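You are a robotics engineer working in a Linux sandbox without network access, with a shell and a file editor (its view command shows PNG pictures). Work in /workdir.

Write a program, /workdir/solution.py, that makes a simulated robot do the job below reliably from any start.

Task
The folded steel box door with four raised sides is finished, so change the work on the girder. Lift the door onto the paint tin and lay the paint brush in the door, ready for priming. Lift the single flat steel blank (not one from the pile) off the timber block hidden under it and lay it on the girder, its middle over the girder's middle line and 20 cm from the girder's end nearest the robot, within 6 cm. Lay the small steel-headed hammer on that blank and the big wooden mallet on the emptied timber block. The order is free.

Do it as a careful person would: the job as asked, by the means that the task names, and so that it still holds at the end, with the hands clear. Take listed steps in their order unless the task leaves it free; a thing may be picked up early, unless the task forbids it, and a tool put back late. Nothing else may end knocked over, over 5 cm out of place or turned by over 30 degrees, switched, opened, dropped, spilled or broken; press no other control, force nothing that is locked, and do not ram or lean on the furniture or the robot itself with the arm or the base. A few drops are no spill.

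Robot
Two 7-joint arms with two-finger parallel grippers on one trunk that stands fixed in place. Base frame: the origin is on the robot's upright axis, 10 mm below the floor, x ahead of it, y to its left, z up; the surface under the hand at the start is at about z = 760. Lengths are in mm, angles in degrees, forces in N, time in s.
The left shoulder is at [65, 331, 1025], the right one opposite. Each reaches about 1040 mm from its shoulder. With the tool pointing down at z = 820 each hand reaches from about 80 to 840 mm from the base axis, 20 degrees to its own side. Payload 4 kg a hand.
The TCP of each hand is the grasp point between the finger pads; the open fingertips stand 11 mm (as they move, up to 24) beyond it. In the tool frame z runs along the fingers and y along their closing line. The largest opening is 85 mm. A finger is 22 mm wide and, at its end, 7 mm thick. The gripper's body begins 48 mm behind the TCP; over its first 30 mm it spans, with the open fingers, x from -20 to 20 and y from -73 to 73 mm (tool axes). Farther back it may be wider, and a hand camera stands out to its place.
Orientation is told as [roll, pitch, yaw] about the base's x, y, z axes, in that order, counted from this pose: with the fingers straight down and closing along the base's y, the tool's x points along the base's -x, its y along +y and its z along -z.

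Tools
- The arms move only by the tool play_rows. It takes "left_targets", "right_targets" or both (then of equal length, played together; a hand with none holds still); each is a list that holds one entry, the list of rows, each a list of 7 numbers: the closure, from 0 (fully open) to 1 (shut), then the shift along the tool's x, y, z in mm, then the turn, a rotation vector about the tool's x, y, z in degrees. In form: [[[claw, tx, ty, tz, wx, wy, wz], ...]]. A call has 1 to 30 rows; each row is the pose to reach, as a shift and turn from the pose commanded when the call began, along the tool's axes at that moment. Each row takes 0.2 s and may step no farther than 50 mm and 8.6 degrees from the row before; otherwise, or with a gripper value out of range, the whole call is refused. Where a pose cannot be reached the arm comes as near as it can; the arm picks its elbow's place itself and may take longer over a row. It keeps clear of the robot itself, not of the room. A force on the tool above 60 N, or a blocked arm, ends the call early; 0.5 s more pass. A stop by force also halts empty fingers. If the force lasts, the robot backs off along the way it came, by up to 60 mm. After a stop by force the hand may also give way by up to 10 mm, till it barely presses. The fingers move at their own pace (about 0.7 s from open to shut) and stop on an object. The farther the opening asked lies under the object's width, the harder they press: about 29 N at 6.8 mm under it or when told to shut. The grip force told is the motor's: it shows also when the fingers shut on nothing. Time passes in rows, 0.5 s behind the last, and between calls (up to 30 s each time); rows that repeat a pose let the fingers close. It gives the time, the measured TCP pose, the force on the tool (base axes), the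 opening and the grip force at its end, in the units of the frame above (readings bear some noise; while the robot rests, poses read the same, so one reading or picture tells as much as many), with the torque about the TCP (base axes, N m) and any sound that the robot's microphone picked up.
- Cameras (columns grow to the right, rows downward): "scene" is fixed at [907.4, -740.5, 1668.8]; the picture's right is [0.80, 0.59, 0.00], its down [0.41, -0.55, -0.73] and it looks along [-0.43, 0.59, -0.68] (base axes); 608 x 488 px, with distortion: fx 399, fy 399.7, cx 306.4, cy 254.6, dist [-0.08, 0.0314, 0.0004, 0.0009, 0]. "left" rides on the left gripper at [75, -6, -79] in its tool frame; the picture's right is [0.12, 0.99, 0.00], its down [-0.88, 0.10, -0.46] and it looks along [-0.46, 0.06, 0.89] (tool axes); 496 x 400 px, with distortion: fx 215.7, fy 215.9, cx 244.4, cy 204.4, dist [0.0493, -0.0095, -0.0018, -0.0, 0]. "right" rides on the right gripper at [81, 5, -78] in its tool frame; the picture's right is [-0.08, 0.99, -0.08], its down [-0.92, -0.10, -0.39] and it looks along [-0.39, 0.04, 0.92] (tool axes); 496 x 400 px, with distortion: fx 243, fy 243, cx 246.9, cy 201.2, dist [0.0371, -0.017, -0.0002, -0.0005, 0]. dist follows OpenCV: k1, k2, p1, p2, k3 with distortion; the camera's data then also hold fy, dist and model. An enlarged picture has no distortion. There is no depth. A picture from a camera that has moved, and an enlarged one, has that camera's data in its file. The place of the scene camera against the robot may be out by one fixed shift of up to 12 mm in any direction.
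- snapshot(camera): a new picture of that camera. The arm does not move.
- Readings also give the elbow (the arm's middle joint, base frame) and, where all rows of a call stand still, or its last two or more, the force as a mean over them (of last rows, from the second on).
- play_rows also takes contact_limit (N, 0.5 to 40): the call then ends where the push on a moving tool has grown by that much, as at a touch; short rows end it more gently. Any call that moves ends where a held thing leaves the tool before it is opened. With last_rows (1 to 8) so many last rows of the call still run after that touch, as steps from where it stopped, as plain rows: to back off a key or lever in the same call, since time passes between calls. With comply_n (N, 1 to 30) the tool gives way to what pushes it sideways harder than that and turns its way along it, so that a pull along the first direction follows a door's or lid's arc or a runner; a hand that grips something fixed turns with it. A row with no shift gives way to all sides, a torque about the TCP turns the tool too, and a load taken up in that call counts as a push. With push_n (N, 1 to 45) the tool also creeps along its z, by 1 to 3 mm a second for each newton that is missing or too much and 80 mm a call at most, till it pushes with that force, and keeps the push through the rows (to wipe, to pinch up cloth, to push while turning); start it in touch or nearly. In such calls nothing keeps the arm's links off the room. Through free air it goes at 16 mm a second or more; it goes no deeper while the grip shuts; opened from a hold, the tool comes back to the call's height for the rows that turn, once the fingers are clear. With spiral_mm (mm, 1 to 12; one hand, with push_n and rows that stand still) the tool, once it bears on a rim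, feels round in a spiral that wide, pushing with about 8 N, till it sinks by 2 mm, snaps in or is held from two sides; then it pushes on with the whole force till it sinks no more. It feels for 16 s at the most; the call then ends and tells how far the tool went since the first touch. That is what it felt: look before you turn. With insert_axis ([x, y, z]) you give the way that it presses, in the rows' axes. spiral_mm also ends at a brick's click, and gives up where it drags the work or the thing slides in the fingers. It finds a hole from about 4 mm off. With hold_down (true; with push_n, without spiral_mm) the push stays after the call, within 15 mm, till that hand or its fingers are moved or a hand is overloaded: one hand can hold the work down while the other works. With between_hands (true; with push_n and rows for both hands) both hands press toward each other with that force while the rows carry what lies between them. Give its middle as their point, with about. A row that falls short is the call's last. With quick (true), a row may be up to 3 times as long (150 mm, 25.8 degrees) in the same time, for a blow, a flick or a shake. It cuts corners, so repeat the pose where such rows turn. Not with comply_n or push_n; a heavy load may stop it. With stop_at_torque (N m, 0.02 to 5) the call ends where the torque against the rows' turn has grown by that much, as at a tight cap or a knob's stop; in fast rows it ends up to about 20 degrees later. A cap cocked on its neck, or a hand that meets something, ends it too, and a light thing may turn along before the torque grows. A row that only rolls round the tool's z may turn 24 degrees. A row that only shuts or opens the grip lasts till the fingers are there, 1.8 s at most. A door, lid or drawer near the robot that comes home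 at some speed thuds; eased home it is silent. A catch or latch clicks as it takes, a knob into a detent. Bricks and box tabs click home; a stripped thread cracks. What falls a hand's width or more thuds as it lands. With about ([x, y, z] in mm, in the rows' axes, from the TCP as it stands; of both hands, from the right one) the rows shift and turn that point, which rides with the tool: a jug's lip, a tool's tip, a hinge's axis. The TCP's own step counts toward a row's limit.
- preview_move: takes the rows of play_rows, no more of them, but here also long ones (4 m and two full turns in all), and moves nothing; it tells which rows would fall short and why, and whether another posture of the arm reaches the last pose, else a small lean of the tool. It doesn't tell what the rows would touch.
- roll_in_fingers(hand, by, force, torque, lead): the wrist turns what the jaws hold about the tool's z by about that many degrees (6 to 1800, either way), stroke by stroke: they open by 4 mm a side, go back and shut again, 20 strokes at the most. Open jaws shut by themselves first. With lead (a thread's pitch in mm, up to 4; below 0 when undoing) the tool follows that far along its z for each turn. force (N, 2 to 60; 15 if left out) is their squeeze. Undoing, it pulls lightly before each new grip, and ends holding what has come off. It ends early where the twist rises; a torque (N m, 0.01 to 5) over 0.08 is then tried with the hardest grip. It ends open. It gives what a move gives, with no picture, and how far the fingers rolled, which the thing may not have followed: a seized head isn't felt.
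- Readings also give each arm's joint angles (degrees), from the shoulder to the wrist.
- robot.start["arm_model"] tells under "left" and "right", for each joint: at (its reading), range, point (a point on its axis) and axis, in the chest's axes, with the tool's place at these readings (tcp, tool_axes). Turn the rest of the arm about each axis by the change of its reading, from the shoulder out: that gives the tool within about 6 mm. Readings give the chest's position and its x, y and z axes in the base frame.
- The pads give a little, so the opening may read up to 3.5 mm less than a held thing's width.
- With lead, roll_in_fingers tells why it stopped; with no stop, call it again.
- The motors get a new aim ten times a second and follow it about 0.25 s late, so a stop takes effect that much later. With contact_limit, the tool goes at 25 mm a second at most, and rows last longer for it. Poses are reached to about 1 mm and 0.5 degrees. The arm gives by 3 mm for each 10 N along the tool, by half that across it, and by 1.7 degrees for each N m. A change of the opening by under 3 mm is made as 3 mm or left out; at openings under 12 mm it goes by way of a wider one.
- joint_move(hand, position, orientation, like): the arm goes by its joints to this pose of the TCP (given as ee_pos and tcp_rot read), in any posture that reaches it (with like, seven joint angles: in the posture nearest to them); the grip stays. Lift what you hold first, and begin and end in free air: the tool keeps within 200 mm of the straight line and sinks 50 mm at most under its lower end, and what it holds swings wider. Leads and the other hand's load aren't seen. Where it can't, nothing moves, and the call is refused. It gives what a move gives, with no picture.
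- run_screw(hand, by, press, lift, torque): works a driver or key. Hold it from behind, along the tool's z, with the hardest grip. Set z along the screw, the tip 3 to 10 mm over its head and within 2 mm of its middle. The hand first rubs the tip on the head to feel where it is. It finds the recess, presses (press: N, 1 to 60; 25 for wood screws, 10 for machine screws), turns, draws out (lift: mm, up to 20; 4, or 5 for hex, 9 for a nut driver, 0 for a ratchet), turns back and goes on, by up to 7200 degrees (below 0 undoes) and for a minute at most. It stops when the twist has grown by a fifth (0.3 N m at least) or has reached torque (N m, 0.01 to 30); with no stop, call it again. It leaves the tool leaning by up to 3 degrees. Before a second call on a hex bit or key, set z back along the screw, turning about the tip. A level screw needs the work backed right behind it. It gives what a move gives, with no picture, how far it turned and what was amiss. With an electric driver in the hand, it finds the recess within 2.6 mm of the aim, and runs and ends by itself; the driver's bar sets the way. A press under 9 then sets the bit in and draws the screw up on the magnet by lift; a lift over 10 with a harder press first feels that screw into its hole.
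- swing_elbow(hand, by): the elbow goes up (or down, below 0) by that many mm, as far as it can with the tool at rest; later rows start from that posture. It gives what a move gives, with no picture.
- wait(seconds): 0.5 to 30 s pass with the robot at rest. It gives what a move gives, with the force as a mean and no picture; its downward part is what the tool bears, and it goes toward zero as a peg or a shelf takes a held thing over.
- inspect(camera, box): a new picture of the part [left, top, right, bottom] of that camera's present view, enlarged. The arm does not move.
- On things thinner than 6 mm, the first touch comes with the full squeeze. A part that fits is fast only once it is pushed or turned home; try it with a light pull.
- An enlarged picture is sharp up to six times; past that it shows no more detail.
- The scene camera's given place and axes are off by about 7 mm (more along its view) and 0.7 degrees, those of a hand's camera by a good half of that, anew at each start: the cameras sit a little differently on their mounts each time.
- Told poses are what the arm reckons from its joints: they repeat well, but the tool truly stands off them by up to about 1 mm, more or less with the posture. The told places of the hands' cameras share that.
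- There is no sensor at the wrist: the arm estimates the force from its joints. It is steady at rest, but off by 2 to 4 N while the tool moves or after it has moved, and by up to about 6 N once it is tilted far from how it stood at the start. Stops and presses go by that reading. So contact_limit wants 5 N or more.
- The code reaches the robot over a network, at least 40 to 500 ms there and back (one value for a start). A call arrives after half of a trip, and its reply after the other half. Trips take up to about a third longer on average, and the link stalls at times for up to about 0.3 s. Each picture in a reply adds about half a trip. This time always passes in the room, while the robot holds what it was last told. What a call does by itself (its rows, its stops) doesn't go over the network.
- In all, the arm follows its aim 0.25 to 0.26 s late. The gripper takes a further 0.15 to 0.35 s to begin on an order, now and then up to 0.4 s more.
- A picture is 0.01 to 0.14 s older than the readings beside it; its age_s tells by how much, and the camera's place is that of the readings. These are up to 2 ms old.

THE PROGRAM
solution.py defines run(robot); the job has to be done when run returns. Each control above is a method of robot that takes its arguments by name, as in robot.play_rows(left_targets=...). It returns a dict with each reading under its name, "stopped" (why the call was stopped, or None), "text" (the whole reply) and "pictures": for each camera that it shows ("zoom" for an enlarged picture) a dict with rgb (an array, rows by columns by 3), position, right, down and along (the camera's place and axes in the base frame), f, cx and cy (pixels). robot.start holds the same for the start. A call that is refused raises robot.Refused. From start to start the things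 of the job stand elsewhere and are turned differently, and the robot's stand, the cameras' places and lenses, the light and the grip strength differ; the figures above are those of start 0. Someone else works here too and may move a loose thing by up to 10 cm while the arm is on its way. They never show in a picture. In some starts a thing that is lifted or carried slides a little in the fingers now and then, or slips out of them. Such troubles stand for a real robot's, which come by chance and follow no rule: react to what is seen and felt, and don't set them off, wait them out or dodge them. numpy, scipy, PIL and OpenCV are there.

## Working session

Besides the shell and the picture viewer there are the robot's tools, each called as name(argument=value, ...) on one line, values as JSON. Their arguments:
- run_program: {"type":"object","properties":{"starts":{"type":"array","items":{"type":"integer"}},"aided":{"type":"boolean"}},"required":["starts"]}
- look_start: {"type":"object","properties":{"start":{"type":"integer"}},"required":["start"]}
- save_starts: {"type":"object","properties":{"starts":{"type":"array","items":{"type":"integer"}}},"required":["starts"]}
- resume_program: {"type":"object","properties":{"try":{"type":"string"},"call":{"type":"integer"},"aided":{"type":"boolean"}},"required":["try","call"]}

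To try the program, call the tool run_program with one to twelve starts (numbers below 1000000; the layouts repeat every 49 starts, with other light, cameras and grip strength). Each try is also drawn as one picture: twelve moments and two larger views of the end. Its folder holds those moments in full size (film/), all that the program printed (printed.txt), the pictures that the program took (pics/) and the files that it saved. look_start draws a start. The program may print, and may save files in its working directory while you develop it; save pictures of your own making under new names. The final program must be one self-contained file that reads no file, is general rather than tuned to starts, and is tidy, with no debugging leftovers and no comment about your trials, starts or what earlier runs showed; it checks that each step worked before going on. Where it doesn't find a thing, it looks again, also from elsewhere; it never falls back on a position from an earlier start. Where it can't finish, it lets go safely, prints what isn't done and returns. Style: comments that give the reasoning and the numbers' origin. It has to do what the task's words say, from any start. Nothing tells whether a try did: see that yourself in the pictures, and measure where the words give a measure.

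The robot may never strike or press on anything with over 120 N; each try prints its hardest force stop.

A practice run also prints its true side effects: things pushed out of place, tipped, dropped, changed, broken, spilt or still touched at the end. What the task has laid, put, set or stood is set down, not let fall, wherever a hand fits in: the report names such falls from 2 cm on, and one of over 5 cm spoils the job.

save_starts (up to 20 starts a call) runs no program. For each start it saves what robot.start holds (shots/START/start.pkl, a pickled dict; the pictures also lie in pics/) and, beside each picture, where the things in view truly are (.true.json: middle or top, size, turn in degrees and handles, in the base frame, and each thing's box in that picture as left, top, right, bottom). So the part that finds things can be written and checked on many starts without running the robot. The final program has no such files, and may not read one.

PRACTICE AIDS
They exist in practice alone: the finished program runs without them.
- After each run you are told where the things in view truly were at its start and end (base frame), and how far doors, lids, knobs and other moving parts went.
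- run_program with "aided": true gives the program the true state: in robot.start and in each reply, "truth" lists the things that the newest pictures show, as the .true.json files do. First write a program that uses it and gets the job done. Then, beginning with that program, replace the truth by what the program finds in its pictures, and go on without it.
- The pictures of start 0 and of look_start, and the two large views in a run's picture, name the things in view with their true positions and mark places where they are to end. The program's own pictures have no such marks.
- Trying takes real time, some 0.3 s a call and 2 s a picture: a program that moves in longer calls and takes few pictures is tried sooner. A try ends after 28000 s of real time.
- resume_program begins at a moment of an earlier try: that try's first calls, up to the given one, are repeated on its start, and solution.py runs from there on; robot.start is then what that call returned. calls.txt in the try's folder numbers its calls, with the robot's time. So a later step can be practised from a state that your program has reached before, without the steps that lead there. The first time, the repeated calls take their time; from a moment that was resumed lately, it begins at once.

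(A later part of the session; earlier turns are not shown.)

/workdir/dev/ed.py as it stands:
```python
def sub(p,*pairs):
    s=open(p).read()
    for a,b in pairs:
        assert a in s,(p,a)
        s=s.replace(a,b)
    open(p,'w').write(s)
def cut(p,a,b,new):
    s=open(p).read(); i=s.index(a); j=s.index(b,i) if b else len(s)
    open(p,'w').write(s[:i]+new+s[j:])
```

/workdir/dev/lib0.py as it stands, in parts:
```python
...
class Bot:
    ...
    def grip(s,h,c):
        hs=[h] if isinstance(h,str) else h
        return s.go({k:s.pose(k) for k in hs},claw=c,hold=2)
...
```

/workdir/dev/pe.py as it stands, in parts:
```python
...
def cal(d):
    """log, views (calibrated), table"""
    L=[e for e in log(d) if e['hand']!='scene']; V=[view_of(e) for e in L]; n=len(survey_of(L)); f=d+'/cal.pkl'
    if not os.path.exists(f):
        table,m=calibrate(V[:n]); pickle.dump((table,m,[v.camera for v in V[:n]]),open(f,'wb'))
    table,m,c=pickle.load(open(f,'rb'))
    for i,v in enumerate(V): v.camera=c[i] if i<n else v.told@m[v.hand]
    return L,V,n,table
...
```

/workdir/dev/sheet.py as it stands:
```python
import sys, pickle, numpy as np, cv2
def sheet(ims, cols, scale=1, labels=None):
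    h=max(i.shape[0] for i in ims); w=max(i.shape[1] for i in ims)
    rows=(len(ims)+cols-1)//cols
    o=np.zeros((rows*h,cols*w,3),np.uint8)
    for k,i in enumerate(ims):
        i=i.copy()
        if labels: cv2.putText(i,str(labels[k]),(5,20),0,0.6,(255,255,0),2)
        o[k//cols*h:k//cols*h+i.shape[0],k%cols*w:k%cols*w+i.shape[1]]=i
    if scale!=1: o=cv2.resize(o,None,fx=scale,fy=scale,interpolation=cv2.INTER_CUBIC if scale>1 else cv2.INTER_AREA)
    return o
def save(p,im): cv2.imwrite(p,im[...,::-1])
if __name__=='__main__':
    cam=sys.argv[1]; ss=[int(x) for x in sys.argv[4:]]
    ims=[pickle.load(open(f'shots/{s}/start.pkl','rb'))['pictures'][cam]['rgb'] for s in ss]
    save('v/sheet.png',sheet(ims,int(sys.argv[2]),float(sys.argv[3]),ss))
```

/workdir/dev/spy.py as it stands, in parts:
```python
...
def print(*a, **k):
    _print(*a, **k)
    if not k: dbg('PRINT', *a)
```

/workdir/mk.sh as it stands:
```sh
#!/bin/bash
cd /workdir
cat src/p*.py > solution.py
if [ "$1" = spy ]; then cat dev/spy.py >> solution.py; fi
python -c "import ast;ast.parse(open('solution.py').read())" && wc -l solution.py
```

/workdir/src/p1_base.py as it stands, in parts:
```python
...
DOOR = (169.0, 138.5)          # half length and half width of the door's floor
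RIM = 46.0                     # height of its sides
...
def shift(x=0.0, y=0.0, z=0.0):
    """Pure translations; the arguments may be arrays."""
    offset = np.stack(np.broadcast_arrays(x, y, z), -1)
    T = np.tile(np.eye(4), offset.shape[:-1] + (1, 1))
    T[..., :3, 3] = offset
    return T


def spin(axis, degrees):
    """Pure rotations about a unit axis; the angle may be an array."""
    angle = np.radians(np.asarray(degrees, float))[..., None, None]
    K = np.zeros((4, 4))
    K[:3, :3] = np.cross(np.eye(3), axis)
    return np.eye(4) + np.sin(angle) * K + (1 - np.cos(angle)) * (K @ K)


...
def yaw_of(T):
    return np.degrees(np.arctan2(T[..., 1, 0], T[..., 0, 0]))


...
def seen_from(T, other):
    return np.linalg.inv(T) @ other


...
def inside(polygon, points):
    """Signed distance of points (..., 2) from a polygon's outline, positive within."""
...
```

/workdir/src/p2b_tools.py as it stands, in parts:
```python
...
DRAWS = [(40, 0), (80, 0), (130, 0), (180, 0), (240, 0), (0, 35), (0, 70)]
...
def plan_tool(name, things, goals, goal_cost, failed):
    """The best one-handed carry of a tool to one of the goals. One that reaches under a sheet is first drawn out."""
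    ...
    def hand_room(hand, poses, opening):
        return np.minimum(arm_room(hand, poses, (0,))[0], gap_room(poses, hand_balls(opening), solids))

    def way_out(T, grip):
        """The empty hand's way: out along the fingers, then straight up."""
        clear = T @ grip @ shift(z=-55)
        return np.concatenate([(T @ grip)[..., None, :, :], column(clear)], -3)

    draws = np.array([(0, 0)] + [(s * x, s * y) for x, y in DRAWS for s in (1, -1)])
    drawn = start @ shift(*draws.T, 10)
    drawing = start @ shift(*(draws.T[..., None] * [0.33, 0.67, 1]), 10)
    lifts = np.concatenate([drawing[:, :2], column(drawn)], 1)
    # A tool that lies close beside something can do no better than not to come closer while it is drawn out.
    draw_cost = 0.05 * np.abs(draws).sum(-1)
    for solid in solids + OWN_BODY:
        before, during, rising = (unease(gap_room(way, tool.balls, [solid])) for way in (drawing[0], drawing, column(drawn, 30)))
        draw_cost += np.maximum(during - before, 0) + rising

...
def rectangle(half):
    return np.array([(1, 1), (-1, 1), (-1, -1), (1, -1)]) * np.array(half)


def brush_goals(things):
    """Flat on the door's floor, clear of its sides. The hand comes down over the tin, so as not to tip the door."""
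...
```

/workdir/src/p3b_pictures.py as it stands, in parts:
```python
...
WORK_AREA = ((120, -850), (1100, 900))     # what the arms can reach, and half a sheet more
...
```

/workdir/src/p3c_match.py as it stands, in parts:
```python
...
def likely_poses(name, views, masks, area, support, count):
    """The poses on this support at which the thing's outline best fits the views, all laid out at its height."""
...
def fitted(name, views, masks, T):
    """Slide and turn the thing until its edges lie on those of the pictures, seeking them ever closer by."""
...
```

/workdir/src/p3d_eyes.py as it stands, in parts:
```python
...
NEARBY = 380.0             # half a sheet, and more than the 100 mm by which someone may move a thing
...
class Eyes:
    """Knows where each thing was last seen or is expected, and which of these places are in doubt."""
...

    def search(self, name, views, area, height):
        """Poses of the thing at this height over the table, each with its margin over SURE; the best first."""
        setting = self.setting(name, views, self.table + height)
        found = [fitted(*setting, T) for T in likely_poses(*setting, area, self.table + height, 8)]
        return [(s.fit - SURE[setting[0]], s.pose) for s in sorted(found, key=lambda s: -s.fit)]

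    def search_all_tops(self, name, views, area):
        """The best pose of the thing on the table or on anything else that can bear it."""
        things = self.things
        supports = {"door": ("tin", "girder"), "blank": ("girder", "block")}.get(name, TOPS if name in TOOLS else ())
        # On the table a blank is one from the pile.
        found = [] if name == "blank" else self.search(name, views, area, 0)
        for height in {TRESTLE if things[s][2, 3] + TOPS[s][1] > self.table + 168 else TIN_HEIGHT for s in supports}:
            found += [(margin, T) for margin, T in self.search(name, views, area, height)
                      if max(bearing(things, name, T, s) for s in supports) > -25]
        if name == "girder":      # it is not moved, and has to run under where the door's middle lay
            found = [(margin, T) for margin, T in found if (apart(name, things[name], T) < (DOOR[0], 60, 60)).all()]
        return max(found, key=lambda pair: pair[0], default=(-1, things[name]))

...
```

```bash
cd /workdir && export OMP_NUM_THREADS=1; for s in 21 8; do echo == $s; grep -n "brush" runs/033_start$s/dbg.txt | cut -c1-150 | head -32; done; cat dev/lg.py dev/res.py; cat src/p3c_match.py
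```

```text
== 21
4: seen brush #12 margin 0.29 [ 373. -237.  758.] -128 err [1. 1. 0.] tilt 0
8:CARRY brush to door room 55 left goal [787. -13. 936.] cpu 15
9:  confirm brush #13 fit 0.93 share 1.00 in_sight 0.93 [0. 1. 0.]
10:  confirm brush #14 fit 0.86 share 0.81 in_sight 0.92 [0. 0. 1.]
11:PRINT INJECT brush left [ 640.5  -83.9 1072.6]
12:PRINT While moving the brush: it slipped out of the fingers.
13:   truth moved paint brush [373.0, -238.0, 764.0] [643.0, -83.0, 986.0] -70.0 1
14:  find brush #16 fit 0.07 share 0.75 in_sight 0.04 [5. 6. 4.]
15:  find brush #17 fit 0.09 share 0.71 in_sight 0.09 [1. 4. 5.]
16:  find brush #18 fit 0.09 share 0.71 in_sight 0.08 [3. 4. 5.]
17: NOT SEEN brush 18
18: seen brush #28 margin -0.28 [189. 142. 758.] 87 err [367. 349. 410.] tilt 1
19:  find brush #30 fit 0.19 share 1.00 in_sight 0.19 [2. 0. 6.]
20:  find brush #31 fit 0.13 share 1.00 in_sight 0.13 [ 0.  2. 10.]
21:  find brush #32 fit 0.17 share 1.00 in_sight 0.17 [1. 2. 7.]
22: NOT SEEN brush 32
23:PRINT Cannot get the brush in the door for now: the brush was not found.
43:   truth moved paint brush [643.0, -83.0, 986.0] [643.0, -83.0, 1030.0] -70.0 1
53:   truth moved paint brush [643.0, -83.0, 1030.0] [618.0, -480.0, 967.0] -100.0 1
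56:  find brush #49 fit 0.06 share 0.74 in_sight 0.04 [4. 3. 6.]
57:  find brush #50 fit 0.04 share 0.74 in_sight 0.01 [4. 2. 4.]
58:  find brush #51 fit 0.07 share 0.73 in_sight 0.04 [4. 3. 7.]
59: NOT SEEN brush 51
60: seen brush #61 margin -0.13 [ 628. -492.  916.] -101 err [10. 12.  3.] tilt 1
61:  find brush #63 fit 0.43 share 0.82 in_sight 0.46 [ 5. 13.  5.]
62:  find brush #64 fit 0.18 share 0.90 in_sight 0.18 [ 3.  6. 11.]
63:  find brush #65 fit 0.20 share 0.90 in_sight 0.19 [8. 1. 4.]
64: NOT SEEN brush 65
65:PRINT Cannot get the brush in the door for now: the brush was not found.
84:  find brush #73 fit 0.03 share 0.70 in_sight 0.01 [6. 1. 6.]
85:  find brush #74 fit 0.03 share 0.70 in_sight 0.01 [6. 1. 2.]
86:  find brush #75 fit 0.03 share 0.70 in_sight 0.01 [6. 1. 2.]
== 8
4: seen brush #12 margin 0.18 [440. -22. 760.] -38 err [1. 3. 2.] tilt 0
8:CARRY brush to door room 56 right goal [747.  66. 938.] cpu 15
9:  confirm brush #13 fit 0.92 share 1.00 in_sight 0.92 [1. 1. 1.]
10:  confirm brush #14 fit 0.87 share 0.86 in_sight 0.91 [1. 1. 2.]
11:PRINT INJECT brush right [ 656.7   41.7 1075.1]
12:PRINT While moving the brush: it slipped out of the fingers.
13:   truth moved paint brush [442.0, -20.0, 767.0] [660.0, 34.0, 969.0] -10.0 16
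14:  find brush #16 fit 0.27 share 0.09 in_sight 0.39 [11.  9.  5.]
15:  find brush #17 fit 0.20 share 0.13 in_sight 0.04 [1. 6. 0.]
16:  find brush #18 fit 0.20 share 0.13 in_sight 0.04 [1. 6. 0.]
17: NOT SEEN brush 18
18: seen brush #28 margin -0.24 [189. 112. 760.] 87 err [477.   5. 254.] tilt 16
19:  find brush #30 fit 0.17 share 1.00 in_sight 0.17 [1. 0. 7.]
20:  find brush #31 fit 0.22 share 1.00 in_sight 0.22 [0. 0. 5.]
21:  find brush #32 fit 0.16 share 1.00 in_sight 0.16 [ 1.  3. 10.]
22: NOT SEEN brush 32
23:PRINT Cannot get the brush in the door for now: the brush was not found.
34:   truth moved paint brush [660.0, 34.0, 969.0] [658.0, 34.0, 1011.0] -10.0 16
43:   truth moved paint brush [658.0, 34.0, 1011.0] [760.0, -341.0, 950.0] -10.0 16
46:  find brush #43 fit 0.19 share 0.13 in_sight 0.01 [0. 5. 0.]
47:  find brush #44 fit 0.19 share 0.13 in_sight 0.02 [ 2. 10.  0.]
48:  find brush #45 fit 0.19 share 0.13 in_sight 0.02 [ 2. 10.  0.]
49: NOT SEEN brush 45
50: seen brush #55 margin -0.21 [ 936. -677.  760.] -167 err [232. 301. 411.] tilt 16
51:  find brush #57 fit 0.29 share 1.00 in_sight 0.30 [0. 3. 4.]
52: seen brush #57 margin 0.03 [ 762. -322.  918.] -21 err [ 1. 19. 29.] tilt 16
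94:  find brush #79 fit 0.49 share 0.96 in_sight 0.49 [ 9. 13. 15.]
95:  find brush #80 fit 0.40 share 0.96 in_sight 0.41 [ 9. 12. 13.]
96:  find brush #81 fit 0.37 share 0.97 in_sight 0.38 [8. 9. 7.]
97: NOT SEEN brush 81
98: seen brush #91 margin -0.23 [ 933. -678.  760.] -167 err [229. 302. 412.] tilt 16
99:  find brush #93 fit 0.32 share 1.00 in_sight 0.33 [1. 3. 5.]
import pickle,cv2,numpy as np
def log(d):
    import os
    if os.path.exists(d+'/log.pkl'): L=pickle.load(open(d+'/log.pkl','rb'))
    else:
        L=[]; f=open(d+'/log.pkls','rb')
        while f.peek(1): L.append(pickle.load(f))
    for e in L: e['pic']['rgb']=cv2.imdecode(e['pic']['rgb'],1)
    return L
if __name__=='__main__':
    import sys; from sheet import *
    L=log(sys.argv[1]); S=[(i,e) for i,e in enumerate(L) if any(e['tag'].startswith(a) or a==str(i) for a in sys.argv[4:])]
    save('v/sheet.png',sheet([e['pic']['rgb'] for i,e in S],int(sys.argv[2]),float(sys.argv[3]),[f"{i} {e['tag']} {e['hand'][0]}" for i,e in S]))
"""res.py rundir logindex [body]: solution.py = spy build whose run() continues with the state at that picture"""
import sys,subprocess; sys.path.insert(0,'dev')
from pe import *
d,i=sys.argv[1],int(sys.argv[2])
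L,V,n,table=cal(d); table,m,c=pickle.load(open(d+'/cal.pkl','rb'))
subprocess.run(['./mk.sh','spy'])
body=sys.argv[3] if len(sys.argv)>3 else "for name in STEPS: job.step(name)\njob.finish()"
body=''.join('    '+l+'\n' for l in body.split('\n'))
open('solution.py','a').write(f'''
def run(robot):
    job = Job(robot); e = job.eyes; e.table = {table}; arms = job.arms
    e.mounts = {{k: np.array(v) for k, v in { {k:v.tolist() for k,v in m.items()} }.items()}}
    e.things.update({{k: np.array(v) for k, v in { {k:v.tolist() for k,v in L[i]['things'].items()} }.items()}})
    job.edge = -150
'''+body)


# ---------------------------------------------------------------- finding things by their outlines
# Points along a thing's edges, in its own frame. With a radius, the point lies on the axis of something round and
# the edge is its silhouette. An edge shows where one of its two faces is turned to the camera. Outlines run
# anticlockwise; `shade` weighs edge_field's three vectors. Each part has to be seen for itself.
Edges = namedtuple("Edges", "point tangent radius faces shade part")
ANY, WOOD, DARK = (1, 0, 0), (0.35, 0.65, 0), (0.6, 0, 0.4)


def edges_along(corners, spacing, radius=0, faces=(Z, Z), shade=ANY, part=0):
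    corners = np.array(corners, float)
    gone = np.r_[0, np.cumsum(np.linalg.norm(np.diff(corners, axis=0), axis=-1))]
    count = max(round(gone[-1] / spacing), 1)
    at = (np.arange(count) + 0.5) * gone[-1] / count
    behind, point, ahead = (np.transpose([np.interp(at + d, gone, values) for values in corners.T]) for d in (-1, 0, 1))
    return Edges(point, (ahead - behind) / 2, np.interp(at, gone, radius + 0 * gone), np.tile(faces, (count, 1, 1)),
                 np.tile(shade, (count, 1)), np.full(count, part))


def ring_edges(frame, radius, spacing, **options):
    """The rim of a cylinder's end, which faces along the frame's z."""
    count = round(2 * np.pi * radius / spacing)
    return [edges_along(carried(T, [(radius, -2, 0), (radius, 2, 0)]), spacing, faces=(T[:3, 0], T[:3, 2]), **options)
            for T in frame @ spin(Z, np.arange(count) * 360 / count)]


def box_edges(half, height, spacing):
    """The top's outline and the foot's. Long sides and ends are parts, since each fixes one direction."""
    corners, edges = rectangle(half), []
    for i, out in enumerate((Y, -X, -Y, X)):
        side = corners[[i, (i + 1) % 4]]
        edges += [edges_along(np.c_[side, [height] * 2], spacing, part=i % 2),
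                  edges_along(np.c_[side, [0, 0]], 3 * spacing, faces=(out, out), part=i % 2)]
    return edges


def rod_edges(axis, radius, spacing, **options):
    return [edges_along(np.array(axis)[::way], spacing, np.broadcast_to(radius, len(axis))[::way], **options) for way in (1, -1)]


def edges_of(name):
    if name == "door":
        edges = box_edges(DOOR, RIM, 12)
    elif name == "block":
        edges = box_edges(BLOCK, TRESTLE, 8)
    elif name == "blank":
        outline = np.c_[blank_outline(), np.ones(20)]
        edges = [edges_along([a, b], 12, part=int(a[1] != b[1])) for a, b in zip(outline, np.roll(outline, -1, 0))]
    elif name == "girder":    # its top's sides, and the upper and lower edges of its near end
        y = GIRDER_WIDTH / 2
        edges = [edges_along([(0, s * y, TRESTLE), (400, s * y, TRESTLE)], 12) for s in (1, -1)]
        edges += [edges_along([(0, y, TRESTLE), (0, -y, TRESTLE)], 4, part=1),
                  edges_along([(0, y, 52), (0, -y, 52)], 4, faces=(-X, -X), part=1)]
    elif name == "tin":       # the lid's rim, its inner ring, the foot and the sides
        edges = ring_edges(shift(z=TIN_HEIGHT), TIN_RADIUS, 8) + ring_edges(shift(z=TIN_HEIGHT - 2), 52, 16)
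        edges += ring_edges(spin(X, 180), TIN_RADIUS, 16) + rod_edges([0 * Z, TIN_HEIGHT * Z], TIN_RADIUS, 16)
    elif name == "brush":     # the handle, its end at the ferrule, the bristles and the ferrule's sides
        handle = np.roll(tool_outline(name)[::-1], 10, 0)[2:-2]
        edges = [edges_along(handle, 6, shade=WOOD), edges_along([(15, -24, 16), (15, 24, 16)], 6, shade=WOOD),
                 edges_along([(53, -25, 12), (109, -25, 10), (109, 25, 10), (53, 25, 12), (53, -25, 12)], 6, shade=DARK, part=1)]
        edges += [edges_along([(15, y, 10), (53, y, 10)], 6, part=1) for y in (25, -25)]
    else:
        x, radius, z = np.array(TOOLS[name.split()[-1]].half_widths, float)[:6 if name == "hammer" else 5].T
        edges = rod_edges(np.c_[x, 0 * x, z], radius, 9, shade=WOOD)
        if name == "hammer":  # its head is faint on a dark table, so the handle's two ends count as a third part
            edges += [edges_along([(x[0], 9, z[0]), (x[0], -9, z[0])], 2, shade=WOOD, part=2)]
            edges += [edges_along([(115, -6, 18), (115, 6, 18)], 2, faces=(Z - X, Z - X), shade=WOOD, part=2)]
            edges += rod_edges([(85, 0, 12), (110, 0, 13)], (9, 8.5), 5, shade=WOOD, part=2)
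            for s in (1, -1):
                edges += rod_edges([(125.5, s * y, 13) for y in (11, 19, 28, 39)], (11, 7.5, 10.5, 10.5), 4, shade=DARK, part=1)
                edges += [edges_along([(125.5 + s * x, s * 42.5, 13) for x in (6, -6)], 3, shade=DARK, part=1)]
        else:
            edges += rod_edges([(MALLET_HEAD, y, 42) for y in (-62, 0, 62)], (41.5, 39.5, 41.5), 8, shade=WOOD, part=1)
            for end in (90, -90):
                edges += ring_edges(shift(MALLET_HEAD, 0, 42) @ spin(X, end) @ shift(z=72), 35, 12, part=1)
    edges = Edges(*map(np.concatenate, zip(*edges)))
    if name == "laid mallet":       # wood on wood, with the handle dipping
        edges = edges._replace(point=carried(MALLET_DIP, edges.point), shade=0 * edges.shade + ANY)
    return edges


# For each thing: the height of its main outline, and after what turn it looks the same again.
LOOKS = {"door": (RIM, 180), "blank": (1, 180), "girder": (TRESTLE, 360), "block": (TRESTLE, 180), "tin": (TIN_HEIGHT, 1),
         "brush": (10, 360), "hammer": (12, 360), "mallet": (36, 360), "laid mallet": (30, 360)}
EDGES = {name: edges_of(name) for name in LOOKS}


def unit(vectors):
    return vectors / (np.linalg.norm(vectors, axis=-1, keepdims=True) + 1e-9)


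def expected_field(outward, shade):
    """What edge_field gives at edges with these outward directions, scaled such that their product is 1."""
    x, y = outward.T
    return np.c_[x * x - y * y, 2 * x * y, x, y, x, y] * np.repeat(shade, 2, -1)


def likely_poses(name, views, masks, area, support, count):
    """The poses on this support at which the thing's outline best fits the views, all laid out at its height."""
    (height, period), edges = LOOKS[name], EDGES[name]
    chart = chart_of(area, support + height, 4.0)
    field, seen = 0, 0.5
    for view, mask in zip(views, masks):
        image, mask = view.from_above(chart, mask)
        mask = cv2.erode(mask, np.ones((3, 3), np.uint8))[..., None]
        field, seen = field + edge_field(image)[..., :4] * mask, seen + mask
    outward = unit(np.cross(edges.tangent, Z))
    flat = (np.abs(edges.point[:, 2] - height) < 25)
    points, outward = (edges.point + edges.radius[:, None] * outward)[flat] / chart.step, outward[flat]
    reach = int(np.linalg.norm(points[:, :2], axis=-1).max()) + 2
    field = np.pad(blurred((field / seen).astype(np.float32), 1.2), ((reach, reach), (reach, reach), (0, 0)))
    yaws = np.linspace(0, period, int(np.radians(period) * reach / 3.5) + 1, endpoint=False)     # 3.5 cells at the far end
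    fits = []
    for turn in spin(Z, yaws):
        stencil = np.zeros((2 * reach + 1, 2 * reach + 1, 4), np.float32)
        column, row = (carried(turn, points)[:, :2].round().astype(int) + reach).T
        np.add.at(stencil, (row, column), expected_field(carried(turn, outward)[:, :2], edges.shade[flat])[:, :4])
        fits.append(cv2.matchTemplate(field, stencil, cv2.TM_CCORR))
    fits, poses = np.array(fits), []
    for _ in range(count):
        k, row, column = np.unravel_index(fits.argmax(), fits.shape)
        poses.append(lying(*(chart.corner[:2] + chart.step * np.array([column, row])), support, yaws[k]))
        alike = np.abs(wrapped((yaws - yaws[k]) * 360 / period)) < 25
        fits[alike, max(row - 5, 0):row + 6, max(column - 5, 0):column + 6] = -np.inf
    return poses


def edges_in(view, mask, edges, T):
    """Where the edges lie in this view, their outward directions there, and whether they show."""
    point, tangent = carried(T, edges.point), edges.tangent @ T[:3, :3].T
    to_camera = unit(view.camera[:3, 3] - point)
    aside = np.cross(tangent, to_camera)
    point = point + edges.radius[:, None] * unit(aside)
    at = view.pixels(point)
    along = unit(view.pixels(point + tangent) - at)
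    shows = (edges.faces @ T[:3, :3].T * to_camera[:, None]).sum(-1).max(-1) > 0.15
    shows &= (np.linalg.norm(aside, axis=-1) > 0.3) & (sampled(mask, at[None])[0] > 0)
    return at, np.c_[-along[:, 1], along[:, 0]], shows


def sampled(image, at):
    return cv2.remap(image, np.clip(at, -9, 9999).astype(np.float32), None, cv2.INTER_LINEAR)


# fit: how well the edges match, up to 1. share: how much of the outline is in sight. in_sight: how well that matches.
Sighting = namedtuple("Sighting", "fit share in_sight pose")
CHANCE = 0.25              # the fit of an outline laid anywhere on the table


def judged(name, views, masks, T):
    edges, total, count = EDGES[name], 0, 0
    for view, mask in zip(views, masks):
        at, outward, shows = edges_in(view, mask, edges, T)
        # The outlines are known to 1.5 mm, so the best within that is taken.
        slack = np.linspace(-1, 1, 5) * (0.4 + 1.5 * view.K[0, 0] / np.linalg.norm(view.camera[:3, 3] - T[:3, 3]))
        across = sampled(view.edges, at[:, None] + slack[:, None] * outward[:, None])
        match = (across * expected_field(outward, edges.shade)[:, None]).sum(-1).max(-1)
        total, count = total + np.clip((match - 0.3) / 0.5, 0, 1) * shows, count + shows
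    # Hidden edges count as matching by chance, with less weight than those in sight.
    match, weight = np.where(count, total / np.maximum(count, 1), CHANCE), np.where(count, 1, 0.4)
    parts = np.bincount(edges.part, match * weight) / np.bincount(edges.part, weight)
    return Sighting(parts.prod() ** (1 / len(parts)), np.mean(count > 0), match @ (count > 0) / max((count > 0).sum(), 1), T)


def fitted(name, views, masks, T):
    """Slide and turn the thing until its edges lie on those of the pictures, seeking them ever closer by."""
    edges = EDGES[name]
    for scope in (7, 5, 4, 3, 2, 2):      # mm
        normal, pull = np.diag([0.2, 0.2, 2.0]), np.zeros(3)
        for view, mask in zip(views, masks):
            at, outward, shows = edges_in(view, mask, edges, T)
            if not shows.any():
                continue
            scale = view.K[0, 0] / np.maximum((carried(T, edges.point) - view.camera[:3, 3]) @ view.camera[:3, 2], 50)
            offsets = np.linspace(-2.5, 2.5, 31) * scope
            across = sampled(view.edges, at[:, None] + (scale[:, None] * offsets)[..., None] * outward[:, None])
            match = np.maximum((across * expected_field(outward, edges.shade)[:, None]).sum(-1), 0)
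            match = match ** 2 * np.exp(-0.5 * (offsets / scope) ** 2)
            weight = shows * match.max(-1) / (match.max(-1) + 0.1)
            slopes = np.array([((edges_in(view, mask, edges, T @ step)[0] - at) * outward).sum(-1) / scale
                               for step in (shift(x=1), shift(y=1), spin(Z, 1))])
            normal += slopes * weight @ slopes.T
            pull += slopes * weight @ (match @ offsets / (match.sum(-1) + 1e-9))
        x, y, yaw = np.linalg.solve(normal, pull)
        T = T @ lying(x, y, 0, yaw)
    return judged(name, views, masks, T)
```

```bash
cd /workdir && export OMP_NUM_THREADS=1; cat dev/pe.py; python - <<'E'
import sys; sys.path.insert(0,'dev')
from ed import sub
sub('src/p3d_eyes.py',
 ('''    def search(self, name, views, area, height):''','''    def search(self, name, views, area, height, pitches=(0,)):'''),
 ('''        found = [fitted(*setting, T) for T in likely_poses(*setting, area, self.table + height, 8)]
''','''        found = [fitted(*setting, T @ spin(Y, pitch))
                 for T in likely_poses(*setting, area, self.table + height, 8) for pitch in pitches]
'''),
 ('''        if name == "girder":      # it is not moved''','''        if name == "brush":       # after a slip it may lie across a corner of the door, or lean on one of its sides
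            for height, pitches in ((RIM, [0]), (RIM / 2, [-16, 16])):
                found += [(margin, T) for margin, T in self.search(name, views, area, things["door"][2, 3] + height - self.table, pitches)
                          if inside(rectangle(DOOR), seen_from(things["door"], T)[:2, 3]) > -25]
        if name == "girder":      # it is not moved'''))
E
./mk.sh; python dev/lg.py runs/033_start8 2 1.3 14 15 16 17
```

```text
import sys,time,glob,os; sys.path.insert(0,'dev')
for f in sorted(glob.glob('src/p[1-4]*.py')): exec(compile(open(f).read(),f,'exec'))
from lg import log
from sheet import sheet,save
np.set_printoptions(precision=1,suppress=True,linewidth=200)
NAMES = {'door':('folded box door',90),'blank':('sheet metal blank',90),'block':('timber block',90),'tin':('paint tin',0),'brush':('paint brush',0),'hammer':('ball-pein hammer',0),'mallet':('wooden mallet',0)}
def view_of(e):
    v=View(e['pic'],e['hand'],e['poses'][e['hand']],e['widths'][e['hand']]); v.rgb=cv2.undistort(e['pic']['rgb'],v.K,np.array(e['pic']['dist'])); return v
def true_things(e):
    raw=e['raw']; table=raw['steel girder']['foot_top_z'][0]; g=raw['steel girder']; o={'girder':lying(*g['centre'][:2],table,0)}; a=o['girder'][:2,3]-e['girder'][:2,3]; o['girder']=o['girder']@spin(Z,np.degrees(np.arctan2(a[1],a[0])))@shift(-800)
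    for k,(n,dy) in NAMES.items():
        if n not in raw: continue
        t=raw[n]; z={'door':t['centre'][2]-1,'blank':t['centre'][2]-1,'brush':t['centre'][2]-9,'hammer':t['centre'][2]-12,'mallet':t['centre'][2]-32}.get(k,table)
        if abs(z-table)<4: z=table
        o[k]=lying(*t['centre'][:2],z,t['yaw']+dy)
    return table,o
def survey_of(L): return [e for e in L if e['tag'] in('start','survey') and e['hand']!='scene']
import pickle
def cal(d):
    """log, views (calibrated), table"""
    L=[e for e in log(d) if e['hand']!='scene']; V=[view_of(e) for e in L]; n=len(survey_of(L)); f=d+'/cal.pkl'
    if not os.path.exists(f):
        table,m=calibrate(V[:n]); pickle.dump((table,m,[v.camera for v in V[:n]]),open(f,'wb'))
    table,m,c=pickle.load(open(f,'rb'))
    for i,v in enumerate(V): v.camera=c[i] if i<n else v.told@m[v.hand]
    return L,V,n,table
def crop(v,T,hx,hy,s,im=None):
    y,x=np.mgrid[hy:-hy:-s,-hx:hx:s]; p=v.pixels(carried(T,np.stack([x,y,0*x],-1))).astype(np.float32)
    return cv2.remap(v.rgb if im is None else im,p[...,0],p[...,1],cv2.INTER_CUBIC),cv2.remap(v.free,p[...,0],p[...,1],cv2.INTER_NEAREST)
def err(name,T,true):
    D=seen_from(true,T); p=LOOKS[name][1]; return D[0,3],D[1,3],(wrapped(yaw_of(D)*360/p)*p/360 if p>1 else 0)
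def overlay(v,name,T,size=(480,400),part=None):
    E=EDGES[name]; at,out,sh=edges_in(v,v.free,E,T); sel=sh&((E.part==part) if part is not None else True)
    if sel.sum()<3: return np.zeros((size[1],size[0],3),np.uint8)
    lo,hi=at[sel].min(0)-8,at[sel].max(0)+8; k=min((np.array(size)/(hi-lo)).min(),8); o=np.array(size)/2-k*(lo+hi)/2
    im=cv2.warpAffine(v.rgb,np.array([[k,0,o[0]],[0,k,o[1]]]),size,flags=cv2.INTER_CUBIC)
    for p,n in zip(at[sh]*k+o,out[sh]):
        cv2.line(im,tuple(p.round().astype(int)),tuple((p+5*n).round().astype(int)),(0,255,255),1); cv2.circle(im,tuple(p.round().astype(int)),1,(0,255,0),-1)
    return im
1747 solution.py
```

View /workdir/v/sheet.png

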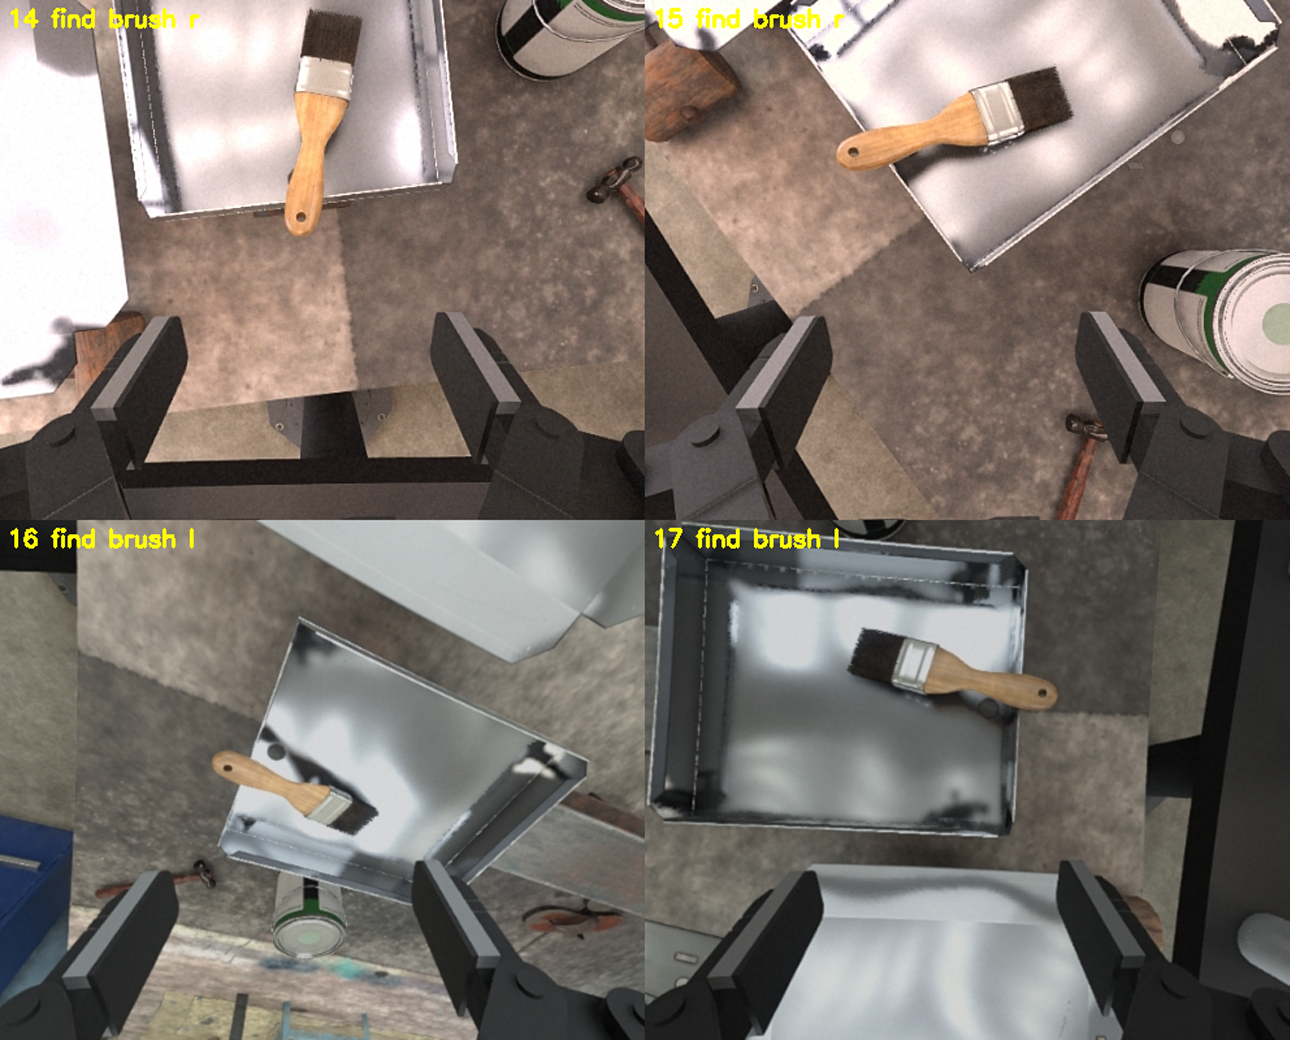

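```bash
cd /workdir && export OMP_NUM_THREADS=1; cat > dev/c20.py <<'E'
import sys; sys.path.insert(0,'dev')
from pe import *
d=sys.argv[1]
L,V,n,table=cal(d)
for a in sys.argv[2:]:
    i,j=map(int,a.split(':'))
    e=Eyes(None); e.table=table; e.things.update(L[i]['things'])
    t=e.things['brush'][:2,3]; t0=time.time()
    m,T=e.search_all_tops('brush',V[i:j],(t-NEARBY,t+NEARBY) if j-i<6 else WORK_AREA)
    r=L[j-1]['raw']['paint brush']
    print(d,a,'margin %.2f'%m,(T@shift(z=9))[:3,3],'yaw %.0f'%yaw_of(T),'pitch %.0f'%np.degrees(np.arcsin(-T[2,0])),'true',r['centre'],r['yaw'],r['tilt'],'%.0fs'%(time.time()-t0))
    if m>0:
        e.things['brush']=T; c=plan_tool('brush',e.things,*brush_goals(e.things),[]); print('   room',c.room,list(c.holds),seen_from(c.way[0],c.way[2])[:3,3],[h.grip[:3,3] for h in c.holds.values()])
E
(python dev/c20.py runs/033_start8 14:16 14:18 18:28 41:43 45:55 > /tmp/a.txt & python dev/c20.py runs/033_start21 14:16 14:18 18:28 47:49 > /tmp/b.txt; wait); cat /tmp/a.txt /tmp/b.txt
```

```text
runs/033_start8 14:16 margin 0.31 [660.1  32.3 968.3] yaw -10 pitch 16 true [660.0, 34.0, 969.0] -10.0 16 3s
   room 37.42298522932267 ['left'] [-240.   -0.   10.] [array([23. ,  0. , 25.4])]
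runs/033_start8 14:18 margin 0.29 [659.7  32.6 968.4] yaw -10 pitch 16 true [660.0, 34.0, 969.0] -10.0 16 3s
   room 39.295780893673054 ['left'] [-240.   -0.   10.] [array([23. ,  0. , 25.4])]
runs/033_start8 18:28 margin 0.06 [660.1  32.4 969.4] yaw -10 pitch 16 true [660.0, 34.0, 969.0] -10.0 16 7s
   room 41.23179226105344 ['left'] [-240.    0.   10.] [array([23. ,  0. , 25.4])]
runs/033_start8 41:43 margin -0.39 [334.   27.8 769.1] yaw -77 pitch -0 true [760.0, -341.0, 950.0] -10.0 16 3s
runs/033_start8 45:55 margin 0.04 [ 761.2 -342.6  950.1] yaw -11 pitch 16 true [760.0, -341.0, 950.0] -10.0 16 7s
   room 39.668730649760164 ['right'] [-240.   -0.   10.] [array([19.4,  0. , 24.6])]
runs/033_start21 14:16 margin 0.28 [640.8 -81.9 989.6] yaw -70 pitch -0 true [643.0, -83.0, 986.0] -70.0 1 3s
   room 28.87265066701812 ['left'] [  0. -70.  10.] [array([19.4,  0. , 24.6])]
runs/033_start21 14:18 margin 0.28 [640.6 -81.8 989.6] yaw -70 pitch -0 true [643.0, -83.0, 986.0] -70.0 1 3s
   room 28.881251118593084 ['left'] [  0. -70.  10.] [array([19.4,  0. , 24.6])]
runs/033_start21 18:28 margin 0.18 [639.9 -82.3 989.6] yaw -69 pitch -0 true [643.0, -83.0, 986.0] -70.0 1 7s
   room 29.738983811288044 ['left'] [-240.    0.   10.] [array([19.4,  0. , 24.6])]
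runs/033_start21 47:49 margin -0.10 [931.8 -92.8 943.6] yaw -3 pitch -0 true [618.0, -480.0, 967.0] -100.0 1 3s
```

```bash
cd /workdir && export OMP_NUM_THREADS=1; python - <<'E'
import sys; sys.path.insert(0,'dev')
from ed import sub
sub('src/p3d_eyes.py',
 ('''        if name == "brush":       # after a slip it may lie across a corner of the door, or lean on one of its sides
            for height, pitches in ((RIM, [0]), (RIM / 2, [-16, 16])):
                found += [(margin, T) for margin, T in self.search(name, views, area, things["door"][2, 3] + height - self.table, pitches)
                          if inside(rectangle(DOOR), seen_from(things["door"], T)[:2, 3]) > -25]
''','''        if name == "brush":
            # After a slip it may lie across a corner of the door, or lean on one side, rising 46 mm in about 160.
            door = things["door"]
            for height, pitches in ((door[2, 3] + RIM, [0]), (door[2, 3] + RIM / 2, [-16, 16])):
                found += [(margin, T) for margin, T in self.search(name, views, area, height - self.table, pitches)
                          if inside(rectangle(DOOR), seen_from(door, T)[:2, 3]) > -25]
'''))
sub('src/p2b_tools.py',
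 ('''    draws = np.array([(0, 0)] + [(s * x, s * y) for x, y in DRAWS for s in (1, -1)])
''','''    on_table = start[2, 3] < things["girder"][2, 3] + 20
    draws = np.array([(0, 0)] + [(s * x, s * y) for x, y in DRAWS for s in (1, -1) if on_table])
'''))
E
./mk.sh; awk '{print length}' solution.py | sort -n | tail -3; python dev/c20.py runs/033_start8 14:16;  python dev/c20.py runs/033_start21 14:16; ./mk.sh spy && cat dev/inject.py >> solution.py && echo "DROP = {'brush':[1]}; COUNT[0]=1" >> solution.py
```

```text
1750 solution.py
129
130
130
runs/033_start8 14:16 margin 0.31 [660.1  32.3 968.3] yaw -10 pitch 16 true [660.0, 34.0, 969.0] -10.0 16 3s
   room 40.70780811762711 ['left'] [ 0.  0. 10.] [array([19.4,  0. , 24.6])]
runs/033_start21 14:16 margin 0.28 [640.8 -81.9 989.6] yaw -70 pitch -0 true [643.0, -83.0, 986.0] -70.0 1 3s
   room 28.87265066701812 ['left'] [ 0.  0. 10.] [array([19.4,  0. , 24.6])]
1829 solution.py
```

```bash
cd /workdir && export OMP_NUM_THREADS=1; for s in 8 21; do sed -n 38,50p runs/033_start$s/calls.txt | cut -c1-100; echo; done; python dev/res.py runs/033_start8 14 "e.doubtful.update({'brush','girder','block'})
job.step('brush'); print(job.done('brush'))"
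```

```text
38 114.2 s play_rows
39 116.0 s play_rows
40 122.8 s play_rows
41 124.5 s play_rows
42 127.5 s play_rows
43 129.1 s play_rows
44 130.7 s play_rows
45 132.5 s play_rows
46 133.9 s play_rows
47 136.3 s joint_move
48 136.7 s snapshot
49 141.7 s joint_move
50 143.5 s joint_move

38 103.5 s play_rows
39 105.4 s play_rows
40 112.0 s play_rows
41 113.5 s play_rows
42 117.1 s play_rows
43 118.5 s play_rows
44 120.0 s play_rows
45 121.7 s play_rows
46 123.1 s play_rows
47 126.6 s joint_move
48 127.9 s joint_move
49 132.8 s joint_move
50 137.6 s joint_move

1829 solution.py
```

resume_program(try="033_start8", call=45, aided=true)

```text
start 8: the program ran to its end; ended at 191 s after 27 calls; force stops 0; side effects: none; picture: runs/034_start8/film.png
truly, at the start (base frame, mm): folded box door middle [750.0, 68.0, 936.0], turned -84.0 degrees; paint tin middle [852.0, -309.0, 837.0], turned 26.0 degrees; paint brush middle [442.0, -20.0, 767.0], turned -39.0 degrees; sheet metal blank middle [613.0, 436.0, 936.0], turned -84.0 degrees; steel girder middle [1382.0, 134.0, 847.0], turned -84.0 degrees; ball-pein hammer middle [536.0, -486.0, 770.0], turned 41.0 degrees; wooden mallet middle [368.0, 449.0, 790.0], turned -87.0 degrees; timber block middle [613.0, 436.0, 847.0], turned -84.0 degrees; lock end hem of the folded box door middle [583.0, 51.0, 976.0], turned to 172.0 degrees (shut 0.0, open 90.0); lock end flange of the folded box door middle [582.0, 51.0, 958.0], turned to 90.0 degrees (shut 0.0, open 90.0); lock end hem of the seventh blank middle [393.0, 414.0, 936.0], turned to 0.0 degrees (shut 0.0, open 90.0); lock end flange of the seventh blank middle [422.0, 417.0, 936.0], turned to 0.0 degrees (shut 0.0, open 90.0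); right side hem of the folded box door middle [764.0, -69.0, 976.0], turned to 172.0 degrees (shut 0.0, open 90.0); right side flange of the folded box door middle [764.0, -70.0, 959.0], turned to 90.0 degrees (shut 0.0, open 90.0); right side hem of the seventh blank middle [632.0, 247.0, 936.0], turned to 0.0 degrees (shut 0.0, open 90.0); right side flange of the seventh blank middle [629.0, 276.0, 936.0], turned to 0.0 degrees (shut 0.0, open 90.0)
truly, at the end (base frame, mm): folded box door middle [750.0, 68.0, 936.0], turned -84.0 degrees; paint tin middle [852.0, -309.0, 837.0], turned 26.0 degrees; paint brush middle [747.0, 78.0, 945.0], turned -5.0 degrees; sheet metal blank middle [613.0, 436.0, 936.0], turned -84.0 degrees; steel girder middle [1382.0, 134.0, 847.0], turned -84.0 degrees; ball-pein hammer middle [536.0, -486.0, 770.0], turned 41.0 degrees; wooden mallet middle [368.0, 449.0, 790.0], turned -87.0 degrees; timber block middle [613.0, 436.0, 847.0], turned -84.0 degrees; left side hem of the folded box door middle [736.0, 205.0, 976.0], turned to 172.0 degrees (shut 0.0, open 90.0); right side hem of the seventh blank middle [632.0, 247.0, 936.0], turned to 0.0 degrees (shut 0.0, open 90.0); right side flange of the seventh blank middle [629.0, 276.0, 936.0], turned to 0.0 degrees (shut 0.0, open 90.0); left side flange of the folded box door middle [736.0, 206.0, 959.0], turned to 90.0 degrees (shut 0.0, open 90.0); lock end hem of the folded box door middle [583.0, 51.0, 976.0], turned to 172.0 degrees (shut 0.0, open 90.0); lock end flange of the folded box door middle [582.0, 51.0, 958.0], turned to 90.0 degrees (shut 0.0, open 90.0); hinge end flange of the seventh blank middle [803.0, 455.0, 936.0], turned to -0.0 degrees (shut 0.0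, open 90.0); lock end flange of the seventh blank middle [422.0, 417.0, 936.0], turned to 0.0 degrees (shut 0.0, open 90.0)
truly, parts that move: lock end hem of the folded box door turns from 0 (shut) to 90 (open) degrees: 172 at the start, 172 to 172 on the way, 172 at the end; lock end flange of the folded box door turns from 0 (shut) to 90 (open) degrees: 90 at the start, 90 to 90 on the way, 90 at the end; lock end hem of the seventh blank turns from 0 (shut) to 90 (open) degrees: 0 at the start, 0 to 0 on the way, 0 at the end; lock end flange of the seventh blank turns from 0 (shut) to 90 (open) degrees: 0 at the start, 0 to 0 on the way, 0 at the end; right side hem of the folded box door turns from 0 (shut) to 90 (open) degrees: 172 at the start, 172 to 172 on the way, 172 at the end; right side flange of the folded box door turns from 0 (shut) to 90 (open) degrees: 90 at the start, 90 to 90 on the way, 90 at the end; right side hem of the seventh blank turns from 0 (shut) to 90 (open) degrees: 0 at the start, 0 to 0 on the way, 0 at the end; right side flange of the seventh blank turns from 0 (shut) to 90 (open) degrees: 0 at the start, 0 to 0 on the way, 0 at the end
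While moving the brush: it slipped out of the fingers.
True
```

```bash
cd /workdir && export OMP_NUM_THREADS=1; cat runs/034_start8/dbg.txt | cut -c1-150; python dev/res.py runs/033_start21 14 "e.doubtful.update({'brush','girder','block'})
job.step('brush'); print(job.done('brush'))"
```

```text
  find brush #2 fit 0.27 share 0.09 in_sight 0.39 [ 9. 10.  3.]
 seen brush #2 margin 0.30 [658.  33. 960.] -10 err [2. 1. 1.] tilt 16
CARRY brush to door room 41 left goal [747.  66. 938.] cpu 4
  confirm brush #3 fit 0.90 share 0.87 in_sight 0.94 [2. 1. 0.]
  confirm brush #4 fit 0.92 share 0.81 in_sight 0.98 [2. 1. 1.]
   truth moved paint brush [660.0, 34.0, 969.0] [746.0, 68.0, 1084.0] -10.0 0
  support door #5 fit 0.55 share 0.28 in_sight 0.88 [2. 1. 0.]
PRINT !! 18 heard thud
   c18 t=177 l p=[766, 63, 1068] F=[-2, 3, 1] w=36.7 g=0 stopped in row 5 (left hand): the held thing left the tool; the comman
PRINT While moving the brush: it slipped out of the fingers.
   truth moved paint brush [746.0, 68.0, 1084.0] [747.0, 78.0, 945.0] -5.0 0
  find brush #7 fit 0.46 share 1.00 in_sight 0.46 [13. 11.  7.]
 seen brush #7 margin 0.33 [744.  77. 937.] -5 err [2. 1. 0.] tilt 0
  under door #7 fit 0.81 share 0.81 in_sight 0.87 [0. 0. 1.]
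PRINT True
1829 solution.py
```

resume_program(try="033_start21", call=45, aided=true)

```text
start 21: the program ran to its end; ended at 201 s after 34 calls; force stops 0; side effects: none; picture: runs/035_start21/film.png
truly, at the start (base frame, mm): folded box door middle [790.0, -13.0, 933.0], turned -87.0 degrees; paint tin middle [784.0, -495.0, 834.0], turned 121.0 degrees; paint brush middle [373.0, -238.0, 764.0], turned -128.0 degrees; sheet metal blank middle [673.0, 362.0, 933.0], turned -87.0 degrees; steel girder middle [1424.0, 19.0, 844.0], turned -87.0 degrees; ball-pein hammer middle [500.0, -423.0, 767.0], turned 176.0 degrees; wooden mallet middle [371.0, 271.0, 787.0], turned -67.0 degrees; timber block middle [673.0, 362.0, 844.0], turned -87.0 degrees; lock end hem of the seventh blank middle [452.0, 352.0, 933.0], turned to 0.0 degrees (shut 0.0, open 90.0); lock end flange of the seventh blank middle [482.0, 353.0, 933.0], turned to 0.0 degrees (shut 0.0, open 90.0); lock end hem of the folded box door middle [622.0, -20.0, 973.0], turned to 172.0 degrees (shut 0.0, open 90.0); lock end flange of the folded box door middle [621.0, -20.0, 955.0], turned to 90.0 degrees (shut 0.0, open 90.0); right side hem of the seventh blank middle [682.0, 172.0, 933.0], turned to 0.0 degrees (shut 0.0, open 90.0); right side flange of the seventh blank middle [680.0, 201.0, 933.0], turned to 0.0 degrees (shut 0.0, open 90.0)
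truly, at the end (base frame, mm): folded box door middle [790.0, -13.0, 933.0], turned -87.0 degrees; paint tin middle [784.0, -495.0, 834.0], turned 121.0 degrees; paint brush middle [832.0, 20.0, 941.0], turned -50.0 degrees; sheet metal blank middle [673.0, 362.0, 933.0], turned -87.0 degrees; steel girder middle [1424.0, 19.0, 844.0], turned -87.0 degrees; ball-pein hammer middle [500.0, -423.0, 767.0], turned 176.0 degrees; wooden mallet middle [371.0, 271.0, 787.0], turned -67.0 degrees; timber block middle [673.0, 362.0, 844.0], turned -87.0 degrees; lock end hem of the folded box door middle [622.0, -20.0, 973.0], turned to 172.0 degrees (shut 0.0, open 90.0); lock end flange of the folded box door middle [621.0, -20.0, 955.0], turned to 90.0 degrees (shut 0.0, open 90.0); right side hem of the folded box door middle [796.0, -150.0, 973.0], turned to 172.0 degrees (shut 0.0, open 90.0); right side flange of the folded box door middle [796.0, -151.0, 956.0], turned to 90.0 degrees (shut 0.0, open 90.0); lock end hem of the seventh blank middle [452.0, 352.0, 933.0], turned to 0.0 degrees (shut 0.0, open 90.0); lock end flange of the seventh blank middle [482.0, 353.0, 933.0], turned to 0.0 degrees (shut 0.0, open 90.0); left side hem of the folded box door middle [784.0, 125.0, 973.0], turned to 172.0 degrees (shut 0.0, open 90.0); left side flange of the folded box door middle [784.0, 126.0, 956.0], turned to 90.0 degrees (shut 0.0, open 90.0)
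truly, parts that move: lock end hem of the seventh blank turns from 0 (shut) to 90 (open) degrees: 0 at the start, 0 to 0 on the way, 0 at the end; lock end flange of the seventh blank turns from 0 (shut) to 90 (open) degrees: 0 at the start, 0 to 0 on the way, 0 at the end; lock end hem of the folded box door turns from 0 (shut) to 90 (open) degrees: 172 at the start, 172 to 172 on the way, 172 at the end; lock end flange of the folded box door turns from 0 (shut) to 90 (open) degrees: 90 at the start, 90 to 90 on the way, 90 at the end; right side hem of the seventh blank turns from 0 (shut) to 90 (open) degrees: 0 at the start, 0 to 0 on the way, 0 at the end; right side flange of the seventh blank turns from 0 (shut) to 90 (open) degrees: 0 at the start, 0 to 0 on the way, 0 at the end; left side flange of the seventh blank turns from 0 (shut) to 90 (open) degrees: -0 at the start, -0 to -0 on the way, -0 at the end; left side hem of the seventh blank turns from 0 (shut) to 90 (open) degrees: -0 at the start, -0 to -0 on the way, -0 at the end
While moving the brush: it slipped out of the fingers.
True
```

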